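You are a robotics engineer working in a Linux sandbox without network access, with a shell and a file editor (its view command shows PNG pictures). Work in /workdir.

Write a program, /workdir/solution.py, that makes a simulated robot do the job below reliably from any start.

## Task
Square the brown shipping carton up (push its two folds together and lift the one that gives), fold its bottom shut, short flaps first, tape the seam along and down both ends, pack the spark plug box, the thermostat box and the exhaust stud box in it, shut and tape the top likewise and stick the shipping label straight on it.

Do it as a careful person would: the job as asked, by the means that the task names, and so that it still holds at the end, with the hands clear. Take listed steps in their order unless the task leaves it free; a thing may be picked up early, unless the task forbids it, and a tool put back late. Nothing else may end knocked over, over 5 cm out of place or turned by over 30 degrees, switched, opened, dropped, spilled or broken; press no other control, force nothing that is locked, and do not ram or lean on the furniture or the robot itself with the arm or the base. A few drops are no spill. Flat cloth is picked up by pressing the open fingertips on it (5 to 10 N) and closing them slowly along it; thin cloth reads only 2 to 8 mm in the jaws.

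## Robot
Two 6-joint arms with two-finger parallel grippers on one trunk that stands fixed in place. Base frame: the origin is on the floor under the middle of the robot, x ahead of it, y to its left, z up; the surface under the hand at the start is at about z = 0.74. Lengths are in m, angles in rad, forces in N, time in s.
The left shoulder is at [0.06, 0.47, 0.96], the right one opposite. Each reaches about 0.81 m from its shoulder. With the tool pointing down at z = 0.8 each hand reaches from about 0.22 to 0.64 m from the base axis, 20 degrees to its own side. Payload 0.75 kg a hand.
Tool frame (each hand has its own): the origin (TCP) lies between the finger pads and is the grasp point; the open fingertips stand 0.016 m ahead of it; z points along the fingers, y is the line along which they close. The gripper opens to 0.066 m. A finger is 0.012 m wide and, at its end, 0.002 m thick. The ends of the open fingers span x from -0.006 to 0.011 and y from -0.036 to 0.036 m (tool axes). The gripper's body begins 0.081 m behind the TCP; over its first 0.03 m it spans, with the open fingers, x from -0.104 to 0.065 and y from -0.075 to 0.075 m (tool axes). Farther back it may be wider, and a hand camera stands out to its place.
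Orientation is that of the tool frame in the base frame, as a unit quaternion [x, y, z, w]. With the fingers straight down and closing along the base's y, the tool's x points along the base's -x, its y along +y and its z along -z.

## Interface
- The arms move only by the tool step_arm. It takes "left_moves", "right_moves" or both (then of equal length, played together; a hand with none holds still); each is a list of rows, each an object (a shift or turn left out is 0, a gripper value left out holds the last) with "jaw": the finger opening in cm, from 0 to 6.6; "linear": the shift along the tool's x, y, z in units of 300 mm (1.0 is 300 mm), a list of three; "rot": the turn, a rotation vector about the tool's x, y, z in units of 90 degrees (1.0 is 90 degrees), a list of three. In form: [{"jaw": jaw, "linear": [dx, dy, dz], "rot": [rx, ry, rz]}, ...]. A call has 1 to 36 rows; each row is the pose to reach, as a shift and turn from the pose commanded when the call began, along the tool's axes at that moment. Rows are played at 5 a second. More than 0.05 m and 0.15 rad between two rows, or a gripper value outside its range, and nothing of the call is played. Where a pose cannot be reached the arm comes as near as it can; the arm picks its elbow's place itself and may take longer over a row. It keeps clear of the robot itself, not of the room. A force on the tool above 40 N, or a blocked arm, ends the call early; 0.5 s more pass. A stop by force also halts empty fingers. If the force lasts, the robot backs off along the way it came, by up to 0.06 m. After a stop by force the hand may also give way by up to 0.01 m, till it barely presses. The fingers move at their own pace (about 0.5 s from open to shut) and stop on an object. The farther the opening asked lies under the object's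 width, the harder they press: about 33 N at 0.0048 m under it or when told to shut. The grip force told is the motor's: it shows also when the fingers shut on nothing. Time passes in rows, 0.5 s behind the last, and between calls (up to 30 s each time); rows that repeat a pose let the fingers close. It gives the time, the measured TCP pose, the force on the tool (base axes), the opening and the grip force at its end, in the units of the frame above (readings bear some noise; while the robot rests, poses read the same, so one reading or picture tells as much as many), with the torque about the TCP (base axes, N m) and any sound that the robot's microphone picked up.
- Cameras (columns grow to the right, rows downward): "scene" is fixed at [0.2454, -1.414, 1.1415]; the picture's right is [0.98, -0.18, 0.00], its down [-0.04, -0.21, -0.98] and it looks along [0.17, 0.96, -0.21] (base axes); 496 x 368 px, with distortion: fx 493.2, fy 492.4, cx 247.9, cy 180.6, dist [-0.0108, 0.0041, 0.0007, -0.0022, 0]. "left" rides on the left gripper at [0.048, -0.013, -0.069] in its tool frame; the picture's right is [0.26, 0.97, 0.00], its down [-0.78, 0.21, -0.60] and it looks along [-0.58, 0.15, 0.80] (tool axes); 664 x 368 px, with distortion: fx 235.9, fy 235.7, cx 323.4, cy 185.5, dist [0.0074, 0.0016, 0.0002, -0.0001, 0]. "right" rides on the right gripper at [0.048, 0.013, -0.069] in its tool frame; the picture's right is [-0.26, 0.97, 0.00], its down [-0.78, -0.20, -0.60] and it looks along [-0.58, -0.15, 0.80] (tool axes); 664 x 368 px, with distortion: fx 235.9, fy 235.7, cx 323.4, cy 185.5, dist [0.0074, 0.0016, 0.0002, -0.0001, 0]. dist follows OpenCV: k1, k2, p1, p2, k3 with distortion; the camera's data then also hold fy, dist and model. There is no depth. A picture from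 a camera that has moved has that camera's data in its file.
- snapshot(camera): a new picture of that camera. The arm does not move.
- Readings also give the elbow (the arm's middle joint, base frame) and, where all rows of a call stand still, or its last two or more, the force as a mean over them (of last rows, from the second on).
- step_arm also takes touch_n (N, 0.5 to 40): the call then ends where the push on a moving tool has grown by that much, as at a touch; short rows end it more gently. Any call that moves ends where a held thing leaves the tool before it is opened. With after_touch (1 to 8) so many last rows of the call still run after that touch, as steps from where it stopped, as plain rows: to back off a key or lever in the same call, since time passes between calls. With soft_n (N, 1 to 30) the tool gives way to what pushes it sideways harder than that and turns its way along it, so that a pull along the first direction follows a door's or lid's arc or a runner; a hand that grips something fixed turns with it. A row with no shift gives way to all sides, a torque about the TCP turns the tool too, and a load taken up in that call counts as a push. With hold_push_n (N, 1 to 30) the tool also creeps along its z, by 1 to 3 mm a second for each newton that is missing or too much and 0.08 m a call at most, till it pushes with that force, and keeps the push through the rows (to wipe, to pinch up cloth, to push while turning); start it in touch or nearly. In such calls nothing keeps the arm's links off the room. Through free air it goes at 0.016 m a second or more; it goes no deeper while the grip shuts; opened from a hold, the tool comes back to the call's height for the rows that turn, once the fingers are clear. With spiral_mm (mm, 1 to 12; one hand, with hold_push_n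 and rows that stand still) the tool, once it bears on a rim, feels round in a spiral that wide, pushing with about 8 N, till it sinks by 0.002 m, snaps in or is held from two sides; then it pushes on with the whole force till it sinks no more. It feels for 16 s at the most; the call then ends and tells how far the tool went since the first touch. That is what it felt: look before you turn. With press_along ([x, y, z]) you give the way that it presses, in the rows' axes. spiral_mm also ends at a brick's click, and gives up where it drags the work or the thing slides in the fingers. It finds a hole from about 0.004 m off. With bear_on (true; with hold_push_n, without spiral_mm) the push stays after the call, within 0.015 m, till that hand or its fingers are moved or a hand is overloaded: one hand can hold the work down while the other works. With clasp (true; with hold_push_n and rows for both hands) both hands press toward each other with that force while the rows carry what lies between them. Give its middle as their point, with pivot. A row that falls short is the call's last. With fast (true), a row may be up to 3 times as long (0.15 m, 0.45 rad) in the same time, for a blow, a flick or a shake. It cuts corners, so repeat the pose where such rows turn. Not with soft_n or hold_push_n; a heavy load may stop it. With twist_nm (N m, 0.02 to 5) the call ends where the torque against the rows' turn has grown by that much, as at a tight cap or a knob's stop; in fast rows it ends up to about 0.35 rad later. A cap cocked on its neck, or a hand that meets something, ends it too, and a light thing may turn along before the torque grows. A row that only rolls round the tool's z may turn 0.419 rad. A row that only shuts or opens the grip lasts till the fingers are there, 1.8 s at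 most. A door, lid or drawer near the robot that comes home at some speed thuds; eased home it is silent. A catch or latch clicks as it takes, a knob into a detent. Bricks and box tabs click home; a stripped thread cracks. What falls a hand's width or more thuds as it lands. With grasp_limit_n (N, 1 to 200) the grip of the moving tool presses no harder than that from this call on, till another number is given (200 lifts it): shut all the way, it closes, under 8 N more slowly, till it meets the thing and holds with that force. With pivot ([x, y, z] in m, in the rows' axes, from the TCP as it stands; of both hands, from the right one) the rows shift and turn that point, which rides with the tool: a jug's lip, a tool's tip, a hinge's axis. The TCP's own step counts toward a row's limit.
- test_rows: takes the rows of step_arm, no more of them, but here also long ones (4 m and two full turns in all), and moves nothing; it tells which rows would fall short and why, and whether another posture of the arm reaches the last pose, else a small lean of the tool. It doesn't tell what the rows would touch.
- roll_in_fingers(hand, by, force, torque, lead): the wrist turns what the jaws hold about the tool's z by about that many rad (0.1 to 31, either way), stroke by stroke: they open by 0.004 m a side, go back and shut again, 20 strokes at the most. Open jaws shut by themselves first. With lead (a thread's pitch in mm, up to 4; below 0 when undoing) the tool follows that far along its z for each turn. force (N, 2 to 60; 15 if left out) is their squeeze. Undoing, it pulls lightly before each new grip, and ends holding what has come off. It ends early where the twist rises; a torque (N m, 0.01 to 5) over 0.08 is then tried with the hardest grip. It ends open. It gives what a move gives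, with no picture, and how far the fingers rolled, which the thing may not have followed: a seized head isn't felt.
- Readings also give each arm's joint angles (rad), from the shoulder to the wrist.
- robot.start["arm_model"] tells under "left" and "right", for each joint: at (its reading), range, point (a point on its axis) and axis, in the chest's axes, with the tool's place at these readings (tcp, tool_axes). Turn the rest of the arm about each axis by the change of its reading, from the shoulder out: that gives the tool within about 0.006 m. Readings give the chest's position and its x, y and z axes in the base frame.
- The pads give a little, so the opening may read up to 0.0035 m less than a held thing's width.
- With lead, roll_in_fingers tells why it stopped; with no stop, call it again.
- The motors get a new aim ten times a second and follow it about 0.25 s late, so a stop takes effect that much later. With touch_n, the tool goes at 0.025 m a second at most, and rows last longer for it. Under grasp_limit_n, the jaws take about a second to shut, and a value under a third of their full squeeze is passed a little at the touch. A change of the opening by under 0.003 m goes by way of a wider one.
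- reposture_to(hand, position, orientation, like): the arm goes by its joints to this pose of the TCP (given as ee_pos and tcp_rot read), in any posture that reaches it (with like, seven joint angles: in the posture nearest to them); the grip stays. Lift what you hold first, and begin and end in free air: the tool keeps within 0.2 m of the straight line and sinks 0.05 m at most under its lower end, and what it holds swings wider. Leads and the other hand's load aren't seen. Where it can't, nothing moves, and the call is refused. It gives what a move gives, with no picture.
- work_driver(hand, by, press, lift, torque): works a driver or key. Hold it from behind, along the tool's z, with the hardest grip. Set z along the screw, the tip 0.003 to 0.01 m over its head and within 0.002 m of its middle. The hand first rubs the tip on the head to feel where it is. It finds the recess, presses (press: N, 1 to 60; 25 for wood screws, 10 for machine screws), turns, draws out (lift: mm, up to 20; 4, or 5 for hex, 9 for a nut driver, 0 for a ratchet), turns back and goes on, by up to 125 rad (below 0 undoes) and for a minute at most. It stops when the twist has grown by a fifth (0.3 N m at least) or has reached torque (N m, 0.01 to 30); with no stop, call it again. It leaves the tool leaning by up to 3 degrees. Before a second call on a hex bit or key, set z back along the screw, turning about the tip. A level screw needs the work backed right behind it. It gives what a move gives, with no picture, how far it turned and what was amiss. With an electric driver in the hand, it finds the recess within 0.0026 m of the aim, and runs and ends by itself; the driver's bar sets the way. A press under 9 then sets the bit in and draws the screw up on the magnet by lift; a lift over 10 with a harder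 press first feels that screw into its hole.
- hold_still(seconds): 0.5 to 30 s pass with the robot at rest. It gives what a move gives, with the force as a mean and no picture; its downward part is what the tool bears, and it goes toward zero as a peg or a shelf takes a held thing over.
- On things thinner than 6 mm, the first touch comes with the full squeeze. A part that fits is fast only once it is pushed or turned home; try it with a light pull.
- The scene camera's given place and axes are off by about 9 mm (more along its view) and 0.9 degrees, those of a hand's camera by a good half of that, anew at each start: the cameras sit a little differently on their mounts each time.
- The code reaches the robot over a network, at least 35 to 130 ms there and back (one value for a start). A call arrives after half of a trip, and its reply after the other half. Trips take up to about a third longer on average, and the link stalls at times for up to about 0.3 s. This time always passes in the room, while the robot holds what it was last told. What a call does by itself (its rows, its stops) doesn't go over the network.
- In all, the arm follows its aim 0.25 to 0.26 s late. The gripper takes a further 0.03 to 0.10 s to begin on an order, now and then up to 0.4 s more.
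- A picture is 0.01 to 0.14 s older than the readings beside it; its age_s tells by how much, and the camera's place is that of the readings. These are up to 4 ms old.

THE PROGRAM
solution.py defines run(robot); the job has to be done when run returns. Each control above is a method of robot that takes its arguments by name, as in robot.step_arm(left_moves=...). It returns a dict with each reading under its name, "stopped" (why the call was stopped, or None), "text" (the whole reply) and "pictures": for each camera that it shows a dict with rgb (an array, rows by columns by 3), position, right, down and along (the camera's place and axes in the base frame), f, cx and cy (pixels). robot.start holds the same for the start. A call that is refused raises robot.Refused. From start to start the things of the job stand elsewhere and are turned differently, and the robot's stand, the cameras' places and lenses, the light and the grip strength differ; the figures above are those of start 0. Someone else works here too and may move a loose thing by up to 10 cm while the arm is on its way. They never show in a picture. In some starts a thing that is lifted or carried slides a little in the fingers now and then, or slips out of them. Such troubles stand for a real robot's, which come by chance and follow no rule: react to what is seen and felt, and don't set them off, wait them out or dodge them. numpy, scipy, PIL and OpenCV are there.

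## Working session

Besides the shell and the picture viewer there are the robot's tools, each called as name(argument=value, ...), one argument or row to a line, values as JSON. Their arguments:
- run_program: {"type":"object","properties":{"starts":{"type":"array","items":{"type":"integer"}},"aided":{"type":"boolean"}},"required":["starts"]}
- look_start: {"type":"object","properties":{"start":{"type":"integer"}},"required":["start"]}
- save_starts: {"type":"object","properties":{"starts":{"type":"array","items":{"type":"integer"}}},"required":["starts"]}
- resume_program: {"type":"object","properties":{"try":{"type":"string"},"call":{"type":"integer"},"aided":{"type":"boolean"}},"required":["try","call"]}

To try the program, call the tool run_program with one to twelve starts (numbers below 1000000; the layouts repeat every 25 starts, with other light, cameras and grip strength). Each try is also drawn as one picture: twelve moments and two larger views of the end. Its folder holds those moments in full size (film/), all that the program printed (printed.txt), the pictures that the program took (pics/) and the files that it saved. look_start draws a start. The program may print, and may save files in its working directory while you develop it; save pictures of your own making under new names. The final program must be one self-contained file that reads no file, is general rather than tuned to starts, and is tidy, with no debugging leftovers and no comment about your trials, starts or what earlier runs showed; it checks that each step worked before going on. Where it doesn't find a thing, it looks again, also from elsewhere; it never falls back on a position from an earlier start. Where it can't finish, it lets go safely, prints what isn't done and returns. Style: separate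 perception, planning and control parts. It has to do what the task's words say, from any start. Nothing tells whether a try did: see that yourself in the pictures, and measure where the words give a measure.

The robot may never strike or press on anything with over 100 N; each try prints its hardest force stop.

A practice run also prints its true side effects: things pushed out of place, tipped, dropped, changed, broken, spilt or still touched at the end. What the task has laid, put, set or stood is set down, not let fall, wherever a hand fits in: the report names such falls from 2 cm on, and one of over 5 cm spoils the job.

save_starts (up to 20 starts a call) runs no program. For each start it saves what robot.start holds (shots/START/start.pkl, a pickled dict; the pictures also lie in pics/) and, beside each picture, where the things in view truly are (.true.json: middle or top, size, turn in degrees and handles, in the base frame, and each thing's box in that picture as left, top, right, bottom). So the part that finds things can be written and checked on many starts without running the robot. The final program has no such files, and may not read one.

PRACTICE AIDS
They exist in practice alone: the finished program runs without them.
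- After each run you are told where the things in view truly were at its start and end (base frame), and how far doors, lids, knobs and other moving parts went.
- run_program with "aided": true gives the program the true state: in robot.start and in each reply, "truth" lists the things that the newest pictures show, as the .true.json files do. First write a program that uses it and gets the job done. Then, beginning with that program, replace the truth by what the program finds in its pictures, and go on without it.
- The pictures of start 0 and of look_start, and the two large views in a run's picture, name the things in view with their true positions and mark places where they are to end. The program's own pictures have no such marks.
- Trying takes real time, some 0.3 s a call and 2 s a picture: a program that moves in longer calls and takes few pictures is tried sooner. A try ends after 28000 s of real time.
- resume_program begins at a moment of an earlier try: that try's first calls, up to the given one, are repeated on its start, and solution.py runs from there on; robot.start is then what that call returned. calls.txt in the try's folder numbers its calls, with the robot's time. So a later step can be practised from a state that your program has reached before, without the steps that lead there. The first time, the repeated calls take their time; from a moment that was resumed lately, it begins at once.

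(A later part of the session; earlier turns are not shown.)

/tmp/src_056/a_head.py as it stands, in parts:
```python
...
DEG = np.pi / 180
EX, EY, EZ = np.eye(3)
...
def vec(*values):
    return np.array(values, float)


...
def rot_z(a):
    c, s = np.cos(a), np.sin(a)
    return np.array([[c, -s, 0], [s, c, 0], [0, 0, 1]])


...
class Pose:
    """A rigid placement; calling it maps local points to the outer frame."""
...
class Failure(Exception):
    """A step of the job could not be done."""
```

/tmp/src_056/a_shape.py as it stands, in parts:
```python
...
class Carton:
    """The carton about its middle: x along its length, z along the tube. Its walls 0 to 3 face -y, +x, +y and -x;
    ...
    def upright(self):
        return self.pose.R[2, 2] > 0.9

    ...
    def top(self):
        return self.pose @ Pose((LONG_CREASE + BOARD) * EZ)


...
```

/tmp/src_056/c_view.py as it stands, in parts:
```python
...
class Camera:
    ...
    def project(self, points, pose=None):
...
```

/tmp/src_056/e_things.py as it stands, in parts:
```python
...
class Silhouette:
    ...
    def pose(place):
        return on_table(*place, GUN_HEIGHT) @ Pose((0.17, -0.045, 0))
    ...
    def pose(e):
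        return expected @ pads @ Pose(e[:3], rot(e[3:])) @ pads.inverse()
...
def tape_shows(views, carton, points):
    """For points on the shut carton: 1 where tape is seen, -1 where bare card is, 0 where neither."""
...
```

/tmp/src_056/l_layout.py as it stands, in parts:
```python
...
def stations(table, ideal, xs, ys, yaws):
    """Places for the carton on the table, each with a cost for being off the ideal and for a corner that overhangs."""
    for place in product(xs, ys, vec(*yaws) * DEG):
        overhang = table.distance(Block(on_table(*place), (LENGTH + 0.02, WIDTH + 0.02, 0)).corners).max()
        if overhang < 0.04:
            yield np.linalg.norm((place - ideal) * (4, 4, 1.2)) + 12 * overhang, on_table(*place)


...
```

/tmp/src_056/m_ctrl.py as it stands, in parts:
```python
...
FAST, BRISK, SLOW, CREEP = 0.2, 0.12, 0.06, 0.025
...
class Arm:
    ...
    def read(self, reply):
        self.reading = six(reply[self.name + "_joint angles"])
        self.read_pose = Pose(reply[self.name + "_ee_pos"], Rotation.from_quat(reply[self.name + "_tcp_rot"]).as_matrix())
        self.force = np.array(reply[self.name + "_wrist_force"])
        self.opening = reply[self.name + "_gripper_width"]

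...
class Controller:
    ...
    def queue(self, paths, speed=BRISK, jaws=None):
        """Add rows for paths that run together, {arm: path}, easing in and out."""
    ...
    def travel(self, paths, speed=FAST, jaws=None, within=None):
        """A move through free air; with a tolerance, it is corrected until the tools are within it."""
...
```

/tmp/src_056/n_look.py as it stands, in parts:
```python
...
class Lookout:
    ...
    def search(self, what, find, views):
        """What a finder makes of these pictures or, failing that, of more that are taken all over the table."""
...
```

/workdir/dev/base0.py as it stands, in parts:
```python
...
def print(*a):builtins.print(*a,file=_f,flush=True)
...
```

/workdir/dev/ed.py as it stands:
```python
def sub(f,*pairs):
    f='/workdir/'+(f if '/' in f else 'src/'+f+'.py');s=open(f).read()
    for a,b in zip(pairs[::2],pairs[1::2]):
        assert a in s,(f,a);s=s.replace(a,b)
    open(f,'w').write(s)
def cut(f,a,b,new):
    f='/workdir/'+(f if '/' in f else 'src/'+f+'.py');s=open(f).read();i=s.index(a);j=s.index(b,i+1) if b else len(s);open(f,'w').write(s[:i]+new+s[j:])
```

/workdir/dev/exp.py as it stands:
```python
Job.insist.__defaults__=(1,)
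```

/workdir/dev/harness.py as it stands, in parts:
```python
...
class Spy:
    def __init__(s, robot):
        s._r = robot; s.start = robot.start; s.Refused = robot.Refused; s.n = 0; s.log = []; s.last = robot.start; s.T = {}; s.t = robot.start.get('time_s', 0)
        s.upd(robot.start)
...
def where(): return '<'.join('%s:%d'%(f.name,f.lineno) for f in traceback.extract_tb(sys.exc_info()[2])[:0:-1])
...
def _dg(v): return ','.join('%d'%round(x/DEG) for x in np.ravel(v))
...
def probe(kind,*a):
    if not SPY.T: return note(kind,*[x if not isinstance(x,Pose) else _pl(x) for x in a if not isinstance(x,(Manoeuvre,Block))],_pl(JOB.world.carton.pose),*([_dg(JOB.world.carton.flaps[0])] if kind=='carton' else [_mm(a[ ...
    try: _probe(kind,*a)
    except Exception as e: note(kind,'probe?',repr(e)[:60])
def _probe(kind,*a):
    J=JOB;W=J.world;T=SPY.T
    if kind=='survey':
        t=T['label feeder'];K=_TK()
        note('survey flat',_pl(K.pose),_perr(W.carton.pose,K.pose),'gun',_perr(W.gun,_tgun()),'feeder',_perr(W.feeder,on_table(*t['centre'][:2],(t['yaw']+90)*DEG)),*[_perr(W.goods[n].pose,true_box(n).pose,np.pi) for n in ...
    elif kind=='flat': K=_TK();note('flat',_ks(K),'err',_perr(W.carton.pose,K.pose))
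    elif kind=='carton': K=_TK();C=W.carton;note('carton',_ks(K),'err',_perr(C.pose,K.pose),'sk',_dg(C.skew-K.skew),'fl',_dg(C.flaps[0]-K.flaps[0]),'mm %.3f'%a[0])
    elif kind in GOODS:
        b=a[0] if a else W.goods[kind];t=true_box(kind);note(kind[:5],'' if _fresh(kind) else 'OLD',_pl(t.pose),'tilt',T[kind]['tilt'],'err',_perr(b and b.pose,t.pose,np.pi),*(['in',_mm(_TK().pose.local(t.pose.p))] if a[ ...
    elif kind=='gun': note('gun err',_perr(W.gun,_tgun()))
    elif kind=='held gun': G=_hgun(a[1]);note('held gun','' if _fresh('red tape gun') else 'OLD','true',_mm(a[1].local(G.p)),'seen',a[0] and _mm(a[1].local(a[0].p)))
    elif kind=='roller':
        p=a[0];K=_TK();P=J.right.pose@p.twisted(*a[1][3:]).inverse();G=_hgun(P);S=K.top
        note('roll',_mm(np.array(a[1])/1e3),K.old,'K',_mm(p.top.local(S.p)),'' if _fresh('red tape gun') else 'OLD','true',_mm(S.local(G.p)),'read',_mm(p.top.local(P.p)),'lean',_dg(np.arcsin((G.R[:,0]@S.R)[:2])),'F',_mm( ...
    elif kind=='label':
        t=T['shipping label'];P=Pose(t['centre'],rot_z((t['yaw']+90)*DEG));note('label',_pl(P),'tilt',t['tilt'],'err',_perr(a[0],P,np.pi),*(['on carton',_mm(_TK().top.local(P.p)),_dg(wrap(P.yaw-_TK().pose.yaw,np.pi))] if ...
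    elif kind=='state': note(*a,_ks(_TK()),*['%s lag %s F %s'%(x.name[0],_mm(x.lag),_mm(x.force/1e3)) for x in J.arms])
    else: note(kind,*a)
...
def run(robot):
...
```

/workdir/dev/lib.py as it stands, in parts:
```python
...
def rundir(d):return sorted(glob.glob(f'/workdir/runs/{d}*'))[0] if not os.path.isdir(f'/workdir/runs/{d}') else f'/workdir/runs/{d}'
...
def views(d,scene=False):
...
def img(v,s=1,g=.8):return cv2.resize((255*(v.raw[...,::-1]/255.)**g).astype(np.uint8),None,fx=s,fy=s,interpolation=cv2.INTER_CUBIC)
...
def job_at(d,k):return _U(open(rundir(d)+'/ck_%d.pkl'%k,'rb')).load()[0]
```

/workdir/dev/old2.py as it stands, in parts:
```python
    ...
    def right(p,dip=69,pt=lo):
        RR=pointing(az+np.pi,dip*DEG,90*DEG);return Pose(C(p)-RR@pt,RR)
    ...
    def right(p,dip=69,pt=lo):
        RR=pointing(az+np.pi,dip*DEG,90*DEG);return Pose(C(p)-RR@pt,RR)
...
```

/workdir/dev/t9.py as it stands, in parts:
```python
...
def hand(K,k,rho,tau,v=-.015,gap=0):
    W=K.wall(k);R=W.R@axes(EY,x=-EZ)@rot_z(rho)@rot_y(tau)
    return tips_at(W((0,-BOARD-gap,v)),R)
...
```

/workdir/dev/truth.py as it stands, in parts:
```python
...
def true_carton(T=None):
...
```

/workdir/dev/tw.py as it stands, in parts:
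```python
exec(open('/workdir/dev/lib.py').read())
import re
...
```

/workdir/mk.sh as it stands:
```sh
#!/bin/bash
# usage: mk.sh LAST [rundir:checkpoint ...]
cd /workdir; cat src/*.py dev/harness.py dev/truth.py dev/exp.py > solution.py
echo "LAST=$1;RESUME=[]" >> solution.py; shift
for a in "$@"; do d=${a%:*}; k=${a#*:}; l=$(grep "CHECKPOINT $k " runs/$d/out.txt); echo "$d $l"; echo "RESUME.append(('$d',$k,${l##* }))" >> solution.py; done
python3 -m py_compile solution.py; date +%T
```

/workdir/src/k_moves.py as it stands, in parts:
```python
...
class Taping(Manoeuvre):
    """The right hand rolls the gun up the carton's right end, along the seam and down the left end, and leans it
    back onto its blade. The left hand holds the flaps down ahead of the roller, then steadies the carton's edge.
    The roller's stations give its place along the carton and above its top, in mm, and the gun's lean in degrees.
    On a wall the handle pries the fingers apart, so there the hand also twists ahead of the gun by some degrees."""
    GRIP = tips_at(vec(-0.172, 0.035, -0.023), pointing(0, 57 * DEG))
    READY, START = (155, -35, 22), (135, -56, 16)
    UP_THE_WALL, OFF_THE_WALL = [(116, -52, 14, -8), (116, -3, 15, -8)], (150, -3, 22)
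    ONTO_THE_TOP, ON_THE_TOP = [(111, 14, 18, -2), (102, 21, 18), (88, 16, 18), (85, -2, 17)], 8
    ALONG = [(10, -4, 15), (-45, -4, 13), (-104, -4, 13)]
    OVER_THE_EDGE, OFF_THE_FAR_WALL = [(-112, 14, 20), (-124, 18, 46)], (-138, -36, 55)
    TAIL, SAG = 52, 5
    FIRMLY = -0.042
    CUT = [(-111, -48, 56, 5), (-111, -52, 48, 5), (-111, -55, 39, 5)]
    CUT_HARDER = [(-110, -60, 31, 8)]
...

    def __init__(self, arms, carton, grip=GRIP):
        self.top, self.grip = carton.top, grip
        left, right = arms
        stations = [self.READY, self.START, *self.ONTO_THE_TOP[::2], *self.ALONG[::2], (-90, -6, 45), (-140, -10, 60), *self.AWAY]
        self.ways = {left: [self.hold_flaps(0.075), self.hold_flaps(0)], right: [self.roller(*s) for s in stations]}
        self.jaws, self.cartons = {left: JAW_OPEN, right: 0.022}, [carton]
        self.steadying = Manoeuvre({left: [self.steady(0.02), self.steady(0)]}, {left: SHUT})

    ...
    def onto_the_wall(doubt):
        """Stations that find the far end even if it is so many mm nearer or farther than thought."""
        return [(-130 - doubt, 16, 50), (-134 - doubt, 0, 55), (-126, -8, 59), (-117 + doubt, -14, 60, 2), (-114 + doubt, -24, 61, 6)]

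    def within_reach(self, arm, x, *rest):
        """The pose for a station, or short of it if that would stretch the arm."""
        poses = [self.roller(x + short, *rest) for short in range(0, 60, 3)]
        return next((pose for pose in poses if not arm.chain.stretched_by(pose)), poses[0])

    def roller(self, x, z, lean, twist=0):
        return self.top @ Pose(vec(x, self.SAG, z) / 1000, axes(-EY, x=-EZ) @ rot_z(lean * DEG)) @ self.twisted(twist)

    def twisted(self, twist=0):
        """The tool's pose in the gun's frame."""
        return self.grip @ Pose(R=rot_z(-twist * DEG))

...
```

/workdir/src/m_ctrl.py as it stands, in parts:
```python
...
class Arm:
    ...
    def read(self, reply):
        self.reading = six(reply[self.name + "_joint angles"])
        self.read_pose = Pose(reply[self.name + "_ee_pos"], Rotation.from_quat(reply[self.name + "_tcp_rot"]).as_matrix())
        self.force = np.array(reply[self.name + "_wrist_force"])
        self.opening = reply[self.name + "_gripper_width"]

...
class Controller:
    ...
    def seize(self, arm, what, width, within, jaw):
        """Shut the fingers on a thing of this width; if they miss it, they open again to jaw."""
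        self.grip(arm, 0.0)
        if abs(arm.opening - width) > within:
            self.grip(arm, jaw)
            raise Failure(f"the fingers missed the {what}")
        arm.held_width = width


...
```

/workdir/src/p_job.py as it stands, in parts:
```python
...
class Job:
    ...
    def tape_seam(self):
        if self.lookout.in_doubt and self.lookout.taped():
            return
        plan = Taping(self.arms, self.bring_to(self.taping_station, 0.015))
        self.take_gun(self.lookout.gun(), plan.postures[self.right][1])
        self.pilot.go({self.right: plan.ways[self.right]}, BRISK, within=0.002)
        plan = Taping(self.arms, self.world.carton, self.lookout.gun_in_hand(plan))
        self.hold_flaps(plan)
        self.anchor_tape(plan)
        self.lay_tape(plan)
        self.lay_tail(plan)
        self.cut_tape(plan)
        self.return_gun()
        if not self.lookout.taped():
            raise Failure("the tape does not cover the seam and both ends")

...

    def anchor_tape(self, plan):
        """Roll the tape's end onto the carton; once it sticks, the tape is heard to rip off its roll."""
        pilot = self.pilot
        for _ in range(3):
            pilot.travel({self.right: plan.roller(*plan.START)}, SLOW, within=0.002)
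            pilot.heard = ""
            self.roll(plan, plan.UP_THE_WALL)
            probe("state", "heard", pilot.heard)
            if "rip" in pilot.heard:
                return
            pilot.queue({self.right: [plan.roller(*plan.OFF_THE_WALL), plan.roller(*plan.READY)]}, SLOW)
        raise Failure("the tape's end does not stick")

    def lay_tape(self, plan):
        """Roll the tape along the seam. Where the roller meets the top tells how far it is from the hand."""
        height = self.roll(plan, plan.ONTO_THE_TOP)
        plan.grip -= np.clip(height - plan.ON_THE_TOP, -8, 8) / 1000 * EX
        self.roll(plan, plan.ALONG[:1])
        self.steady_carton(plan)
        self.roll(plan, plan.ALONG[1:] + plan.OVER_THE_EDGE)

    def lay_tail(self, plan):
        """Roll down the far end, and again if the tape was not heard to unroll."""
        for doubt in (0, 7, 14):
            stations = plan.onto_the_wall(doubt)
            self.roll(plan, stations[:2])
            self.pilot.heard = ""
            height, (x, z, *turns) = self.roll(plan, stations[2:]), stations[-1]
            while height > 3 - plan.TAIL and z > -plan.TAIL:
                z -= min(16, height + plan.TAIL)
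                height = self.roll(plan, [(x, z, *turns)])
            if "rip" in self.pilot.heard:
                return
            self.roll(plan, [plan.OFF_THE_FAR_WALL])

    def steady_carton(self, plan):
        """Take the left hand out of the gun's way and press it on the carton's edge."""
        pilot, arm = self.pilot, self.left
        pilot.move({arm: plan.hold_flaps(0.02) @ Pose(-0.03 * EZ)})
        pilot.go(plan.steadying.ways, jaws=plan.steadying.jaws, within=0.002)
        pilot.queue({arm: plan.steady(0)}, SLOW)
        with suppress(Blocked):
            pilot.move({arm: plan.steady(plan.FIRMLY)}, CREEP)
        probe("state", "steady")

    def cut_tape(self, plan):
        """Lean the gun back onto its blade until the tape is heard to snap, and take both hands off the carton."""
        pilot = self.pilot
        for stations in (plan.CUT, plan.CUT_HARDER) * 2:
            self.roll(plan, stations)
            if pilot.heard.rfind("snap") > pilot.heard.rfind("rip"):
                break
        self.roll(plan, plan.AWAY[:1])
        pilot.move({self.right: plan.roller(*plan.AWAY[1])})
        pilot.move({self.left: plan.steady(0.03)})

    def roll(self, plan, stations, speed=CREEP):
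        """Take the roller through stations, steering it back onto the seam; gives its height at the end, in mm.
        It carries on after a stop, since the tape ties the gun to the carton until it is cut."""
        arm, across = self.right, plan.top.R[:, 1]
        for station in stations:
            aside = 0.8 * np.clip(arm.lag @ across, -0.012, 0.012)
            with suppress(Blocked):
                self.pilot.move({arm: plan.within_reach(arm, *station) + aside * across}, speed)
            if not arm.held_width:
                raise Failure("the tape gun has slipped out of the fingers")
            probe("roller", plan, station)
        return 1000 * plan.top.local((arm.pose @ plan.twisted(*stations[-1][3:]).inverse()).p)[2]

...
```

View /workdir/v/a.png

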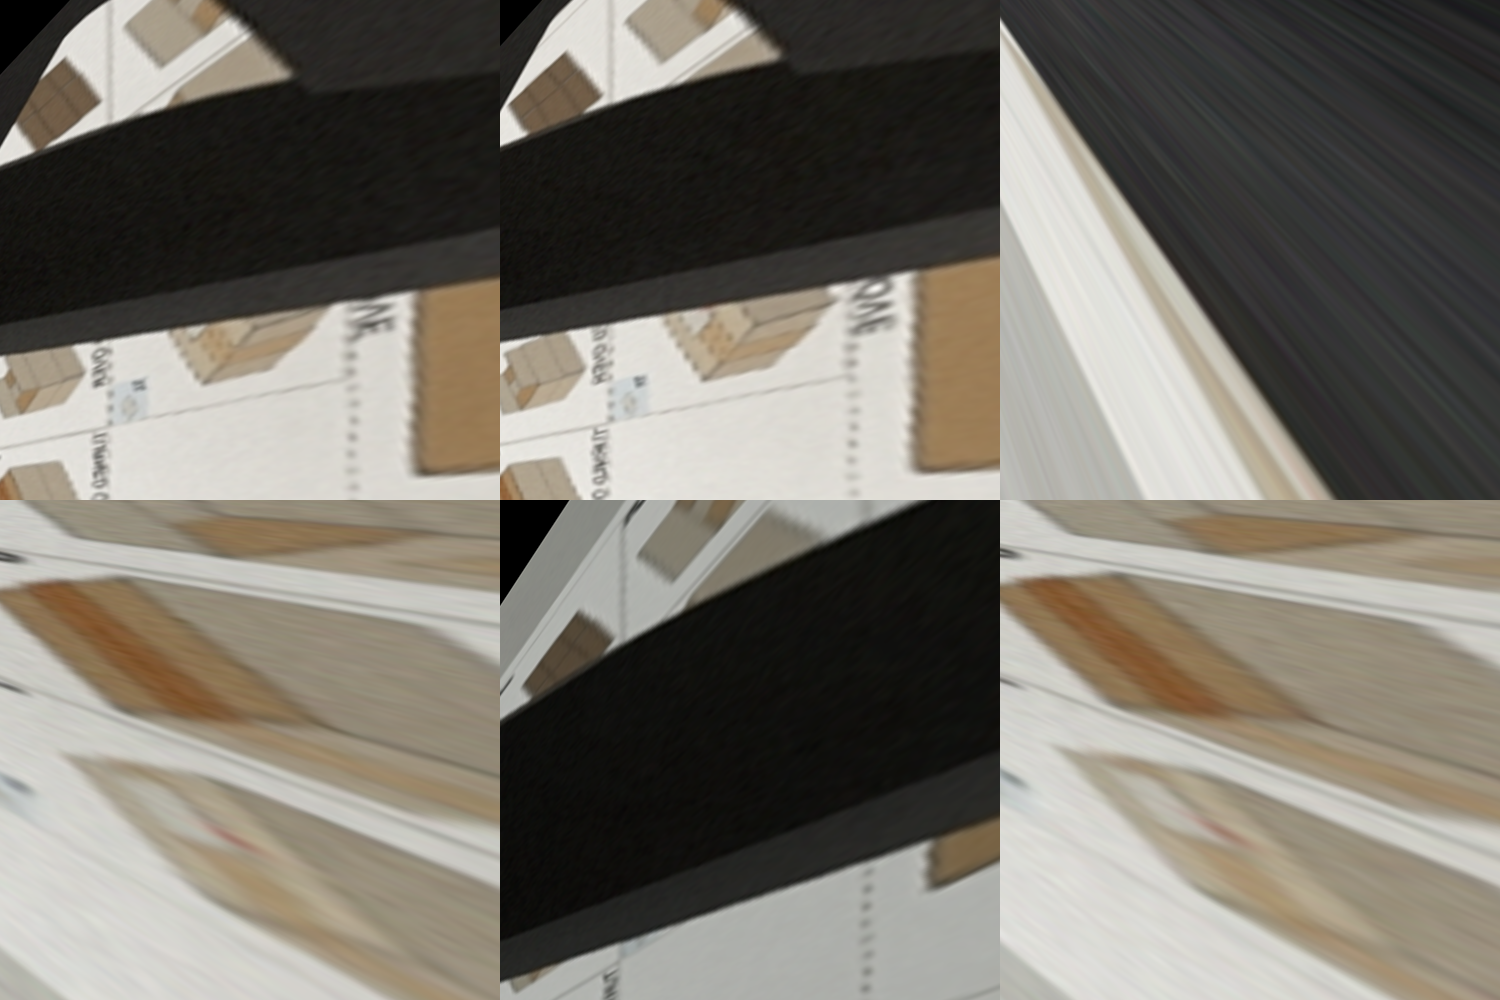

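```bash
cd /workdir; cat src/h_plan.py; grep -n "def pointing" -A8 src/*.py; grep -n "def tips_at" -A5 src/*.py; grep -n "def hand_spheres" -A16 src/[a-gi-z]*.py; grep -h "GRIP = " runs/*/solution.py dev/old*.py 2>/dev/null| sort | uniq -c; ls runs/040*
```

```text
# =============================================================================
# Planning
# =============================================================================

def pointing(azimuth, dip, roll=0.0):
    """Tool axes with z along azimuth and dip; at roll 0 the camera is on the lower or near side."""
    return rot_z(azimuth) @ rot_y(np.pi / 2 + dip) @ rot_z(roll)


def tips_at(point, R):
    """The tool pose that has the middle between the fingertips at a point."""
    return Pose(point - R @ FINGERTIP, R)


def rest_pose(chain):
    return Pose(chain.shoulder + vec(0.27, -0.04 * chain.side, 0.1), pointing(-0.2 * chain.side, 85 * DEG))


def viewpoint(chain, target, distance, R):
    """The tool pose with these axes from which the camera sees the target just past the fingertips."""
    sight = R @ unit((-0.3, 0.1 * chain.side, 0.95))
    return Pose(target - distance * sight - R @ CAMERA_MOUNT[chain.name].p, R)


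def plan_view(arm, target, distance, obstacles, azimuth=None, dip=68 * DEG):
    """A tool pose with room to spare that sees the target from about this far, by default from the arm's own side."""
    azimuth = heading(target - arm.chain.shoulder) if azimuth is None else azimuth
    changes = product((0, 0.25, -0.25, 0.5, -0.5, 0.9, -0.9), (0, 0.17, -0.17, 0.35, -0.35), (0, 0.6, -0.6), (0, 0.04, -0.04, 0.09))
    for turn, tilt, roll, back in sorted(changes, key=lambda change: np.abs(change) @ (1, 1.3, 1.5, 7)):
        pose = viewpoint(arm.chain, target, distance + back, pointing(azimuth + turn, dip + tilt, roll))
        if room(arm, [pose], obstacles, least_ease=2 * DEG) > 0.04:
            return pose
    raise Failure(f"the {arm.name} hand cannot look at {np.round(target, 2)}")


def calibration_poses(chain, target, count):
    """Reachable views of the target whose joint angles differ as much as they can, in a short order."""
    toward = heading(target - chain.shoulder)
    options = []
    for turn in (-0.6, -0.3, 0, 0.3, 0.6):
        for dip in vec(55, 70, 85, 100, 115) * DEG:
            for roll in (-2.4, -1.6, -0.8, 0, 0.8, 1.6, 2.4):
                for distance in (0.27, 0.37):
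                    pose = viewpoint(chain, target, distance, pointing(toward + turn, dip, roll))
                    q = chain.solve(pose)
                    steep = (pose @ chain.mount()).p[2] - target[2] > 0.7 * distance
                    if (q is not None and steep and 0.4 < q[4] < 1.9 and abs(q[3]) < 1.2 and q[2] > 0.6
                            and pose.p[2] > TABLE + 0.17 and 0.25 < pose.p[0] < 0.5):
                        options.append((q * vec(2, 2, 2, 1.5, 1.5, 0.6), pose))
    chosen = options[:1]
    while options and len(chosen) < count:
        chosen.append(max(options, key=lambda o: min(np.linalg.norm(o[0] - c[0]) for c in chosen)))
    return [pose for _, pose in sorted(chosen, key=lambda o: o[0][5])]
src/h_plan.py:6:def pointing(azimuth, dip, roll=0.0):
src/h_plan.py-7-    """Tool axes with z along azimuth and dip; at roll 0 the camera is on the lower or near side."""
src/h_plan.py-8-    return rot_z(azimuth) @ rot_y(np.pi / 2 + dip) @ rot_z(roll)
src/h_plan.py-9-
src/h_plan.py-10-
src/h_plan.py-11-def tips_at(point, R):
src/h_plan.py-12-    """The tool pose that has the middle between the fingertips at a point."""
src/h_plan.py-13-    return Pose(point - R @ FINGERTIP, R)
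src/h_plan.py-14-
src/h_plan.py:11:def tips_at(point, R):
src/h_plan.py-12-    """The tool pose that has the middle between the fingertips at a point."""
src/h_plan.py-13-    return Pose(point - R @ FINGERTIP, R)
src/h_plan.py-14-
src/h_plan.py-15-
src/h_plan.py-16-def rest_pose(chain):
src/i_route.py:17:def hand_spheres(jaw):
src/i_route.py-18-    """Spheres that cover the hand, in the tool frame."""
src/i_route.py-19-    finger = [(x, jaw / 2 + out, z, radius) for x, out, z, radius in (
src/i_route.py-20-        (0.003, 0, 0.012, 0.004), (0.003, 0.001, 0.001, 0.008), (0.002, 0.003, -0.014, 0.012),
src/i_route.py-21-        (-0.007, 0.011, -0.035, 0.011), (0.011, 0.011, -0.035, 0.011),
src/i_route.py-22-        (-0.015, 0.017, -0.06, 0.013), (0.015, 0.017, -0.06, 0.013))]
src/i_route.py-23-    rail = [(x, y, z, 0.012) for x, z in ((-0.018, -0.089), (0.018, -0.089), (-0.018, -0.103), (0.018, -0.103))
src/i_route.py-24-            for y in (0.011, 0.039, 0.067)]
src/i_route.py-25-    cameras = [(0.05, 0.012, -0.077, 0.016), (-0.09, 0.015, -0.115, 0.018)]
src/i_route.py-26-    half = np.array(finger + rail + cameras)
src/i_route.py-27-    return Spheres(half, half * vec(1, -1, 1, 1), [(-0.055, 0, -0.14, 0.02), (-0.085, 0, -0.133, 0.028)],
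src/i_route.py-28-                   [(0, 0, z, 0.036) for z in (-0.135, -0.168, -0.2)])
src/i_route.py-29-
src/i_route.py-30-
src/i_route.py-31-def arm_spheres(arm, joints, jaw=None):
src/i_route.py-32-    """Spheres that cover the hand, what it holds, and the arm's two long links."""
src/i_route.py-33-    elbow, wrist, tool = arm.chain.links(joints)
     32     GRIP = tips_at(vec(-0.172, 0.035, -0.023), pointing(0, 57 * DEG))
calls.txt
film
film.png
log.pkl
out.txt
pics
printed.txt
solution.py
```

```bash
cd /workdir; export OMP_NUM_THREADS=1; cat > /tmp/e.py <<'E'
exec(open('/workdir/dev/ed.py').read())
cut('k_moves','''    READY, START = ''','''    def __init__(self, arms, carton, grip=GRIP)''','''    READY, START = (155, -35, 22), (135, -58, 16)
    PRESSED, UP, OFF_THE_WALL = (112, -57, 13), (112, -3, 15), (150, -3, 22)
    ONTO_THE_TOP, ON_THE_TOP = [(116, 14, 17), (102, 21, 18), (90, 16, 18), (87, -2, 17)], 8
    ALONG = [(10, -4, 15), (-45, -4, 13), (-104, -4, 13)]
    OVER_THE_EDGE, OFF_THE_FAR_WALL = [(-112, 14, 20), (-124, 18, 46)], (-138, -36, 55)
    TAIL, SAG = 55, 5
    FIRMLY = -0.042
    CUT = [(-110, -50, 56), (-110, -54, 48), (-110, -57, 39)]
    CUT_HARDER = [(-108, -60, 31)]
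    AWAY = [(-160, -50, 42), (-160, 40, 28)]

''')
sub('k_moves','(-126, -8, 59), (-117 + doubt, -14, 60, 2), (-114 + doubt, -24, 61, 6)]','(-126, -10, 59), (-110 + doubt, -20, 62)]')
sub('m_ctrl','''        self.opening = reply[self.name + "_gripper_width"]''','''        self.opening, self.squeeze = reply[self.name + "_gripper_width"], reply[self.name + "_grasp_force"]''',
'arm.held_width = width','arm.held_width = arm.opening')
cut('p_job','''    def anchor_tape(self, plan):''','''    def steady_carton''','''    def anchor_tape(self, plan):
        """Roll the tape's end onto the carton; once it sticks, the tape is heard to rip off its roll."""
        pilot = self.pilot
        for _ in range(3):
            pilot.travel({self.right: plan.roller(*plan.START)}, SLOW, within=0.002)
            pilot.heard = ""
            twist = self.wind_up(plan, plan.PRESSED, -1)
            self.roll(plan, [plan.UP], twist)
            if "rip" in pilot.heard:
                self.roll(plan, plan.ONTO_THE_TOP[:1], twist)
                return
            pilot.queue({self.right: [plan.roller(*plan.OFF_THE_WALL), plan.roller(*plan.READY)]}, SLOW)
        raise Failure("the tape's end does not stick")

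    def lay_tape(self, plan):
        """Roll the tape along the seam. Where the roller meets the top tells how far it is from the hand."""
        height = self.roll(plan, plan.ONTO_THE_TOP[1:])
        plan.grip -= np.clip(height - plan.ON_THE_TOP, -8, 8) / 1000 * EX
        self.roll(plan, plan.ALONG[:1])
        self.steady_carton(plan)
        self.roll(plan, plan.ALONG[1:] + plan.OVER_THE_EDGE)

    def lay_tail(self, plan):
        """Roll down the far end, and again if the tape was not heard to unroll; gives the hand's twist."""
        for doubt in (0, 7, 14):
            *stations, (x, z, lean) = plan.onto_the_wall(doubt)
            self.roll(plan, [plan.OFF_THE_FAR_WALL] * bool(doubt) + stations)
            self.pilot.heard = ""
            height = self.roll(plan, [(x, z, lean)])
            twist = self.wind_up(plan, (x, z, lean), 1)
            while height > 3 - plan.TAIL and z > -plan.TAIL:
                z -= min(16, height + plan.TAIL)
                height = self.roll(plan, [(x, z, lean)], twist)
            if "rip" in self.pilot.heard:
                break
        return twist

    def wind_up(self, plan, station, way):
        """Twist the hand until the roller presses hard enough on a wall; gives the twist.
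        The fingers resist more as they are pried apart, so a weak grip has to be pried farther."""
        needed, twist = np.interp(self.right.squeeze, (20, 24, 29), (14, 8, 1)), 5
        for _ in range(4):
            self.roll(plan, [station], way * twist)
            if self.pried > needed - 1.5:
                break
            twist = min(twist + needed - self.pried, 22)
        return way * twist

    @property
    def pried(self):
        """By how many degrees the gun has turned between the fingers."""
        return 3800 * (self.right.opening - self.right.held_width)

''')
sub('p_job','''        self.lay_tail(plan)
        self.cut_tape(plan)''','''        self.cut_tape(plan, self.lay_tail(plan))''','def cut_tape(self, plan):','def cut_tape(self, plan, twist):',
'''            self.roll(plan, stations)
            if pilot.heard.rfind''','''            self.roll(plan, stations, twist)
            if pilot.heard.rfind''',
'def roll(self, plan, stations, speed=CREEP):','def roll(self, plan, stations, twist=0):',
'plan.within_reach(arm, *station) + aside * across}, speed)','plan.within_reach(arm, *station, twist) + aside * across}, CREEP)',
'probe("roller", plan, station)','probe("roller", plan, (*station, twist))',
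'plan.twisted(*stations[-1][3:])','plan.twisted(np.sign(twist) * self.pried)')
sub('k_moves','def twisted(self, twist=0):','def twisted(self, twist):')
sub('dev/harness.py',"p.twisted(*a[1][3:])","p.twisted(np.sign(a[1][3])*J.pried)",",'fl',_dg(K.flaps[0,::2]),'w",",'w")
E
python3 /tmp/e.py; grep -n "held_width" src/*.py; ./mk.sh 5 056_start27:4
```

```text
src/m_ctrl.py:61:        return self.held_width is not None and self.opening < self.held_width / 2
src/m_ctrl.py:64:        self.load, self.held_width = Spheres(), None
src/m_ctrl.py:258:        arm.held_width = arm.opening
src/p_job.py:57:        if self.world.carried and self.grasp.arm.held_width:
src/p_job.py:362:            if self.right.held_width:
src/p_job.py:444:        return 3800 * (self.right.opening - self.right.held_width)
src/p_job.py:475:            if not arm.held_width:
056_start27 [156 292s] CHECKPOINT 4 292.0
05:59:00
```

resume_program(
  try="056_start27",
  call=156,
  aided=true,
)

```text
start 27: the program ran to its end; ended at 480 s after 87 calls; force stops 0; side effects: none; picture: runs/059_start27/film.png
truly, at the start (base frame, m): brown shipping carton middle [0.416, -0.079, 0.742], turned -101.0 degrees; spark plug box middle [0.552, 0.275, 0.76], turned 171.0 degrees; brown shipping carton inside top [0.372, -0.07, 0.818], turned -101.0 degrees; thermostat box middle [0.351, 0.173, 0.76], turned 173.0 degrees; exhaust stud box middle [0.495, 0.115, 0.755], turned 145.0 degrees; shipping label middle [0.627, 0.085, 0.815], turned -66.0 degrees; brown shipping carton back bottom flap middle [0.299, -0.208, 0.751], turned to 0.0 degrees (shut 90.0, open 0.0); brown shipping carton front bottom flap middle [0.329, -0.061, 0.742], turned to 0.0 degrees (shut 90.0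, open 0.0); brown shipping carton left bottom flap middle [0.34, -0.028, 0.748], turned to 0.0 degrees (shut 90.0, open 0.0); brown shipping carton back wall middle [0.387, -0.226, 0.751], turned to 178.0 degrees (shut 90.0, open 0.0); brown shipping carton left wall middle [0.423, -0.044, 0.748], turned to 2.0 degrees (shut 90.0, open 0.0); brown shipping carton back top flap middle [0.474, -0.243, 0.751], turned to 0.0 degrees (shut 90.0, open 0.0); brown shipping carton front top flap middle [0.503, -0.096, 0.742], turned to 0.0 degrees (shut 90.0, open 0.0); brown shipping carton left top flap middle [0.506, -0.061, 0.748], turned to 0.0 degrees (shut 90.0, open 0.0); label feeder middle [0.657, 0.099, 0.777], turned -66.0 degrees
truly, at the end (base frame, m): brown shipping carton middle [0.308, -0.212, 0.866], turned -58.0 degrees; spark plug box middle [0.552, 0.275, 0.76], turned 171.0 degrees; brown shipping carton inside top [0.373, -0.172, 0.911], turned -58.0 degrees; thermostat box middle [0.371, 0.376, 0.76], turned 179.0 degrees; exhaust stud box middle [0.504, 0.391, 0.755], turned 90.0 degrees; shipping label middle [0.627, 0.085, 0.815], turned -66.0 degrees; brown shipping carton left bottom flap middle [0.335, -0.112, 0.913], turned to 90.7 degrees (shut 90.0, open 0.0); brown shipping carton right bottom flap middle [0.415, -0.237, 0.912], turned to 91.6 degrees (shut 90.0, open 0.0); brown shipping carton left wall middle [0.316, -0.079, 0.866], turned to 87.6 degrees (shut 90.0, open 0.0); brown shipping carton right wall middle [0.433, -0.27, 0.866], turned to 87.6 degrees (shut 90.0, open 0.0); brown shipping carton front bottom flap middle [0.34, -0.192, 0.917], turned to 90.1 degrees (shut 90.0, open 0.0); brown shipping carton back bottom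 flap middle [0.409, -0.157, 0.917], turned to 90.3 degrees (shut 90.0, open 0.0); brown shipping carton left top flap middle [0.316, -0.079, 0.782], turned to 0.0 degrees (shut 90.0, open 0.0); brown shipping carton right top flap middle [0.433, -0.27, 0.782], turned to 0.1 degrees (shut 90.0, open 0.0); brown shipping carton back wall middle [0.442, -0.137, 0.866], turned to 92.4 degrees (shut 90.0, open 0.0); brown shipping carton front top flap middle [0.308, -0.212, 0.778], turned to 1.0 degrees (shut 90.0, open 0.0)
truly, parts that move: brown shipping carton back bottom flap turns from 90 (shut) to 0 (open) degrees: 0 at the start, 0 to 90.4 on the way, 90.3 at the end; brown shipping carton front bottom flap turns from 90 (shut) to 0 (open) degrees: 0 at the start, 0 to 90.3 on the way, 90.1 at the end; brown shipping carton left bottom flap turns from 90 (shut) to 0 (open) degrees: 0 at the start, 0 to 91 on the way, 90.7 at the end; brown shipping carton back wall turns from 90 (shut) to 0 (open) degrees: 178 at the start, 91.9 to 178 on the way, 92.4 at the end; brown shipping carton left wall turns from 90 (shut) to 0 (open) degrees: 2 at the start, 2 to 88.1 on the way, 87.6 at the end; brown shipping carton back top flap turns from 90 (shut) to 0 (open) degrees: 0 at the start, 0 to 1.7 on the way, 0 at the end; brown shipping carton front top flap turns from 90 (shut) to 0 (open) degrees: 0 at the start, -0.4 to 1.1 on the way, 1 at the end; brown shipping carton left top flap turns from 90 (shut) to 0 (open) degrees: 0 at the start, 0 to 0 on the way, 0 at the end
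ok 5
```

```bash
cd /workdir; grep -E "roll|TAPE|TROUB|held|Trace" runs/059_start27/out.txt | sed 's/ fl 90,90//' | cut -c1-150
```

```text
[189 348s] held gun true 5,-6,-7 seen 3,0,-14
[199 363s] roll 112,-57,13,-5 K 1,-4,-1 true 122,0,-58 read 122,3,-56 lean 15,-2 F 8,4,-13 w23.0 
[200 366s] roll 112,-57,13,-13 K 0,-5,-1 true 124,1,-57 read 117,5,-55 lean 15,-3 F 8,-9,-7 w24.3 
[201 368s] roll 112,-57,13,-17 K 0,-6,-1 true 124,2,-56 read 117,6,-54 lean 14,-3 F 9,-7,-5 w25.0 
[202 371s] roll 112,-3,15,-17 K 0,-6,-1 true 122,-1,0 read 114,7,2 lean 17,-3 F 6,1,-11 w25.3 rip, rip, rip
[203 373s] roll 116,14,17,-17 K 0,-6,-1 true 69,14,12 read 69,14,17 lean 4,0 F 3,0,-14 w22.0 
[204 377s] roll 102,21,18,0 K 0,-6,-1 true 102,6,16 read 99,7,20 lean 19,-1 F 5,-13,-12 w22.0 
[205 379s] roll 90,16,18,0 K 0,-6,-1 true 90,4,9 read 88,3,13 lean 19,-1 F 0,2,3 w22.0 
[206 381s] roll 87,-2,17,0 K 0,-6,-1 true 91,7,9 read 88,14,12 lean 19,-1 F -4,11,18 w22.0 
[207 385s] roll 10,-4,15,0 K 0,-6,-1 true 20,-3,9 read 15,8,7 lean 19,-2 F 8,-9,-2 w22.0 rip, rip
[211 398s] roll -45,-4,13,0 K 0,-6,-1 true -34,-8,9 read -39,8,8 lean 17,-4 F 9,-8,-1 w22.0 rip, rip
[212 402s] roll -104,-4,13,0 K 0,-6,-1 true -90,-9,10 read -98,9,8 lean 18,-4 F 10,-8,-1 w22.0 rip, rip
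[213 404s] roll -112,14,20,0 K 0,-6,-1 true -118,-8,7 read -115,0,9 lean 20,-2 F 13,-11,-11 w22.0 rip
[214 411s] roll -124,18,46,0 K 0,-6,-1 true -130,-7,7 read -127,2,10 lean 46,-2 F 21,-11,-10 w22.0 
[215 413s] roll -130,16,50,0 K 0,-6,-1 true -136,-7,4 read -134,1,7 lean 49,-2 F 22,-12,-10 w22.0 
[216 415s] roll -134,0,55,0 K 0,-6,-1 true -138,-7,-12 read -137,2,-10 lean 55,-1 F 24,-13,-8 w22.0 
[217 417s] roll -126,-10,59,0 K 0,-6,-1 true -127,-10,-23 read -126,0,-21 lean 59,-2 F -3,3,1 w22.0 
[218 419s] roll -110,-20,62,0 K 0,-6,-1 true -127,-13,-45 read -114,1,-30 lean 56,-3 F -19,9,-4 w22.5 
[219 421s] roll -110,-20,62,5 K 0,-6,-1 true -127,-12,-44 read -114,3,-30 lean 57,-3 F 10,-7,-4 w23.0 
[220 424s] roll -110,-20,62,14 K 0,-6,-1 true -126,-15,-38 read -121,2,-28 lean 57,-3 F -20,11,-9 w25.5 snap, rip
[221 426s] roll -110,-36,62,14 K 0,-6,-1 true -127,-14,-60 read -120,2,-49 lean 57,-3 F -8,0,3 w25.5 
[222 427s] roll -110,-42,62,14 K 0,-6,-1 true -126,-16,-65 read -119,3,-54 lean 58,-4 F -8,-1,1 w25.5 
[223 429s] roll -110,-50,56,14 K 0,-6,-1 true -126,-14,-60 read -118,5,-51 lean 51,-3 F -25,12,-6 w25.5 
[224 432s] roll -110,-54,48,14 K 0,-6,-1 true -126,-13,-65 read -117,4,-56 lean 44,-3 F -22,12,-5 w25.5 
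[225 435s] roll -110,-57,39,14 K 0,-6,-1 true -132,-15,-62 read -120,3,-55 lean 34,-3 F -23,11,-1 w25.5 snap
[226 438s] roll -160,-50,42,0 K 0,-6,-1 true -195,-13,-78 read -161,5,-58 lean 31,-4 F 21,-11,-8 w23.8 
[242 478s] TAPE 1.0 [0.062 0.064]
```

```bash
cd /workdir; export OMP_NUM_THREADS=1; grep -n "def measure_tape" -A28 src/e_things.py; cat > dev/tp.py <<'E'
# unfolded views of the tape: tp.py run...
exec(open('/workdir/dev/lib.py').read())
import re
rows=[]
for d in sys.argv[1:]:
    V={v.n:v for v in views(d)};last=None
    for l in open(rundir(d)+'/out.txt'):
        m=re.match(r'\[(\d+) \d+s\] TAPE',l)
        if m:last=int(m[1])
        m=re.search(r'CHECKPOINT (5|13) ',l)
        if not m:continue
        K=job_at(d,int(m[1])).world.carton
        s,y=np.meshgrid(np.arange(-.215,.215,.0006),np.arange(.05,-.05,-.0006));h=.1135
        P=K.top(np.c_[np.clip(s,-h,h).ravel(),y.ravel(),np.minimum(0,h-abs(s)).ravel()])
        ims=[]
        for n in(last-1,last):
            uv=V[n].project(P).astype(np.float32);ims.append(cv2.remap(img(V[n],1,.65),uv[:,0].reshape(s.shape),uv[:,1].reshape(s.shape),cv2.INTER_CUBIC))
        im=np.where((s<0)[...,None],*ims).copy();cv2.putText(im,d+' '+m[1],(2,12),0,.45,(255,255,255));im[len(im)//2,::12]=(0,255,0);rows.append(im)
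if len(rows)%2:rows.append(rows[0]*0)
cv2.imwrite('/workdir/v/a.png',np.vstack([np.hstack(rows[i:i+2]) for i in range(0,len(rows),2)]))
E
python3 dev/tp.py 055_start26 055_start28 056_start25 059_start27
```

```text
301:def measure_tape(views, carton):
302-    """The share of the seam that is taped on both sides, and how far down the tape runs at each end."""
303-    seam = [(x, y, 0) for x in np.arange(-0.1, 0.101, 0.005) for y in (-0.008, 0.008)]
304-    shown = tape_shows(views, carton, carton.top(seam))
305-    depths, tails = np.arange(0.006, 0.075, 0.002), []
306-    for x in (LENGTH / 2 + BOARD, -LENGTH / 2 - BOARD):
307-        run = np.cumsum(tape_shows(views, carton, carton.top([(x, 0, -depth) for depth in depths])))
308-        tails.append(depths[run.argmax()] if run.max() > 0 else 0.0)
309-    return (shown > 0).sum() / max(10, np.abs(shown).sum()), tails
310-
311-
312-def fit_label(views, expected, margin):
313-    """The pose of the label, in the plane of the expected pose and within a margin of it; or None."""
314-    silhouettes = []
315-    for view in views:
316-        ground = view.mask("card") | view.mask("tape") | (view.dark_patches[0] > 0) & ~view.robot_mask
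317-        near = view.covered(Block(expected, LABEL.size + (2 * margin, 2 * margin, 0)).edges)
318-        place = view.covered(Block(expected, LABEL.size).edges)
319-        mask = pieces_at(opened(closed(view.white_mask & (view.light > 0.8), 5), 5) & near, place, 0.2 * place.sum() + 50)
320-        if mask is not None:
321-            silhouettes.append(Silhouette(view, convex(mask), ground))
322-    if not silhouettes:
323-        return None
324-
325-    def pose(e):
326-        return expected @ Pose((*e[:2], 0), rot_z(e[2]))
327-    e, off = fit_model(lambda e: all_misfits(silhouettes, [Block(pose(e), LABEL.size).edges]),
328-                       [(0, 0, turn) for turn in (0, -0.3, 0.3)], vec(0.02, 0.02, 0.3))
329-    return pose(e) if off < 0.35 else None
```

View /workdir/v/a.png

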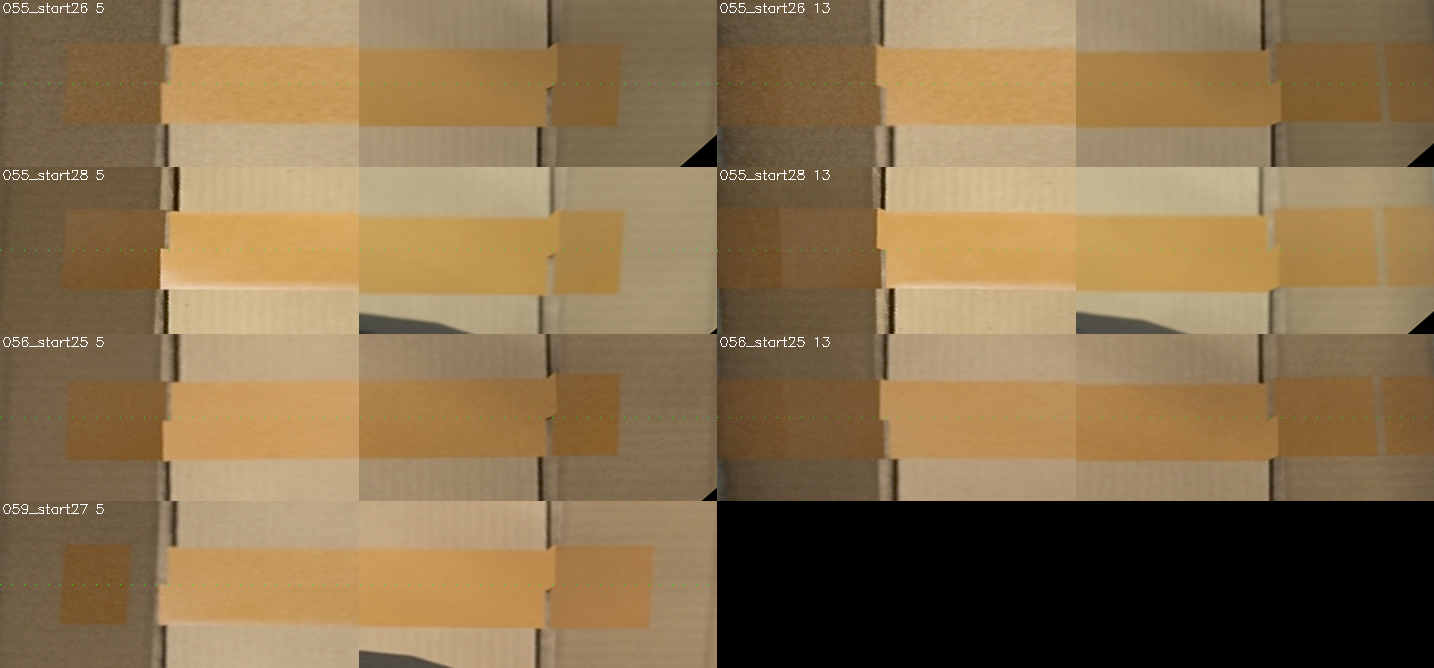

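```bash
cd /workdir; export OMP_NUM_THREADS=1; grep -n "def tape_shows" -A20 src/e_things.py; cat > /tmp/a.py <<'E'
exec(open('/workdir/dev/lib.py').read())
import re
data=[]
for d in '053_start19 054_start19 055_start26 055_start28 056_start25 056_start27 057_start27 059_start27'.split():
    V={v.n:v for v in views(d)}
    for l in open(rundir(d)+'/out.txt'):
        m=re.match(r'\[(\d+) \d+s\] carton .* err (\S+) sk (\S+)',l)
        if m:err=eval(m[2]);sk=int(m[3])
        m=re.match(r'\[(\d+) \d+s\] TAPE',l)
        if not m:continue
        n=int(m[1]);K=upright(true_carton(V[n].T));K=Carton(Pose(K.pose.p+vec(err[0],err[1],1)/1e3,rot_z(K.pose.yaw+err[2]*DEG)),K.skew+sk*DEG,K.flaps)
        vs=[V[n-1],V[n]];h=.1135;s=np.arange(-.186,.187,.003)
        P=lambda y:K.top(np.c_[np.clip(s,-h,h),0*s+y,np.minimum(0,h-abs(s))])
        print(d[:3],d[-2:],''.join('.?#'[int(x)+1] for x in np.minimum(tape_shows(vs,K,P(.008)),tape_shows(vs,K,P(-.008)))))
E
python3 /tmp/a.py
```

```text
292:def tape_shows(views, carton, points):
293-    """For points on the shut carton: 1 where tape is seen, -1 where bare card is, 0 where neither."""
294-    body, votes = Block(carton.pose, (LENGTH, WIDTH, 2 * LONG_CREASE)), 0
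295-    for view in views:
296-        shown = sample(1.0 * view.mask("tape") - view.mask("card"), view.project(points))
297-        votes = votes + shown * ~body.hides(view.pose.p, points)
298-    return np.sign(np.round(votes))
299-
300-
301-def measure_tape(views, carton):
302-    """The share of the seam that is taped on both sides, and how far down the tape runs at each end."""
303-    seam = [(x, y, 0) for x in np.arange(-0.1, 0.101, 0.005) for y in (-0.008, 0.008)]
304-    shown = tape_shows(views, carton, carton.top(seam))
305-    depths, tails = np.arange(0.006, 0.075, 0.002), []
306-    for x in (LENGTH / 2 + BOARD, -LENGTH / 2 - BOARD):
307-        run = np.cumsum(tape_shows(views, carton, carton.top([(x, 0, -depth) for depth in depths])))
308-        tails.append(depths[run.argmax()] if run.max() > 0 else 0.0)
309-    return (shown > 0).sum() / max(10, np.abs(shown).sum()), tails
310-
311-
312-def fit_label(views, expected, margin):
054 19 #######################??????#####################################################################???########################
055 26 ..............................................................??###############################???##.?############?..........
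055 26 ..............................................................??###############################???##.?############?..........
055 26 ....####################.#######################################################################????.?#############..........
055 26 #######################?.#???#################################################################???????.?######################
055 28 ..?#####################??#####################################################################????##?#############?.........
055 28 ########################.???#################################################################################################
056 25 ....####################?####################################################################??????#???############..........
056 25 #######################?????###################################################################???????#######################
056 27 .............................................................................................................................
056 27 ......................??######################################################################????##???############..........
056 27 ......................??######################################################################???####??###########?..........
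056 27 ......................???######################################################################????#??#############..........
056 27 ......................??####################################################################??????##???###########?..........
056 27 ......................??#####################################################################????####??###########...........
056 27 ......................???#####################################################################??????#?############?..........
056 27 ......................??#####################################################################?????##???###########?..........
057 27 .................#######?######################################################################????##?#############?.........
057 27 ................###############################################################################????#.?#############..........
057 27 ...............?#######??#####################################################################???###???###########...........
059 27 ...##############.....??######################################################################????###?###################?...
```

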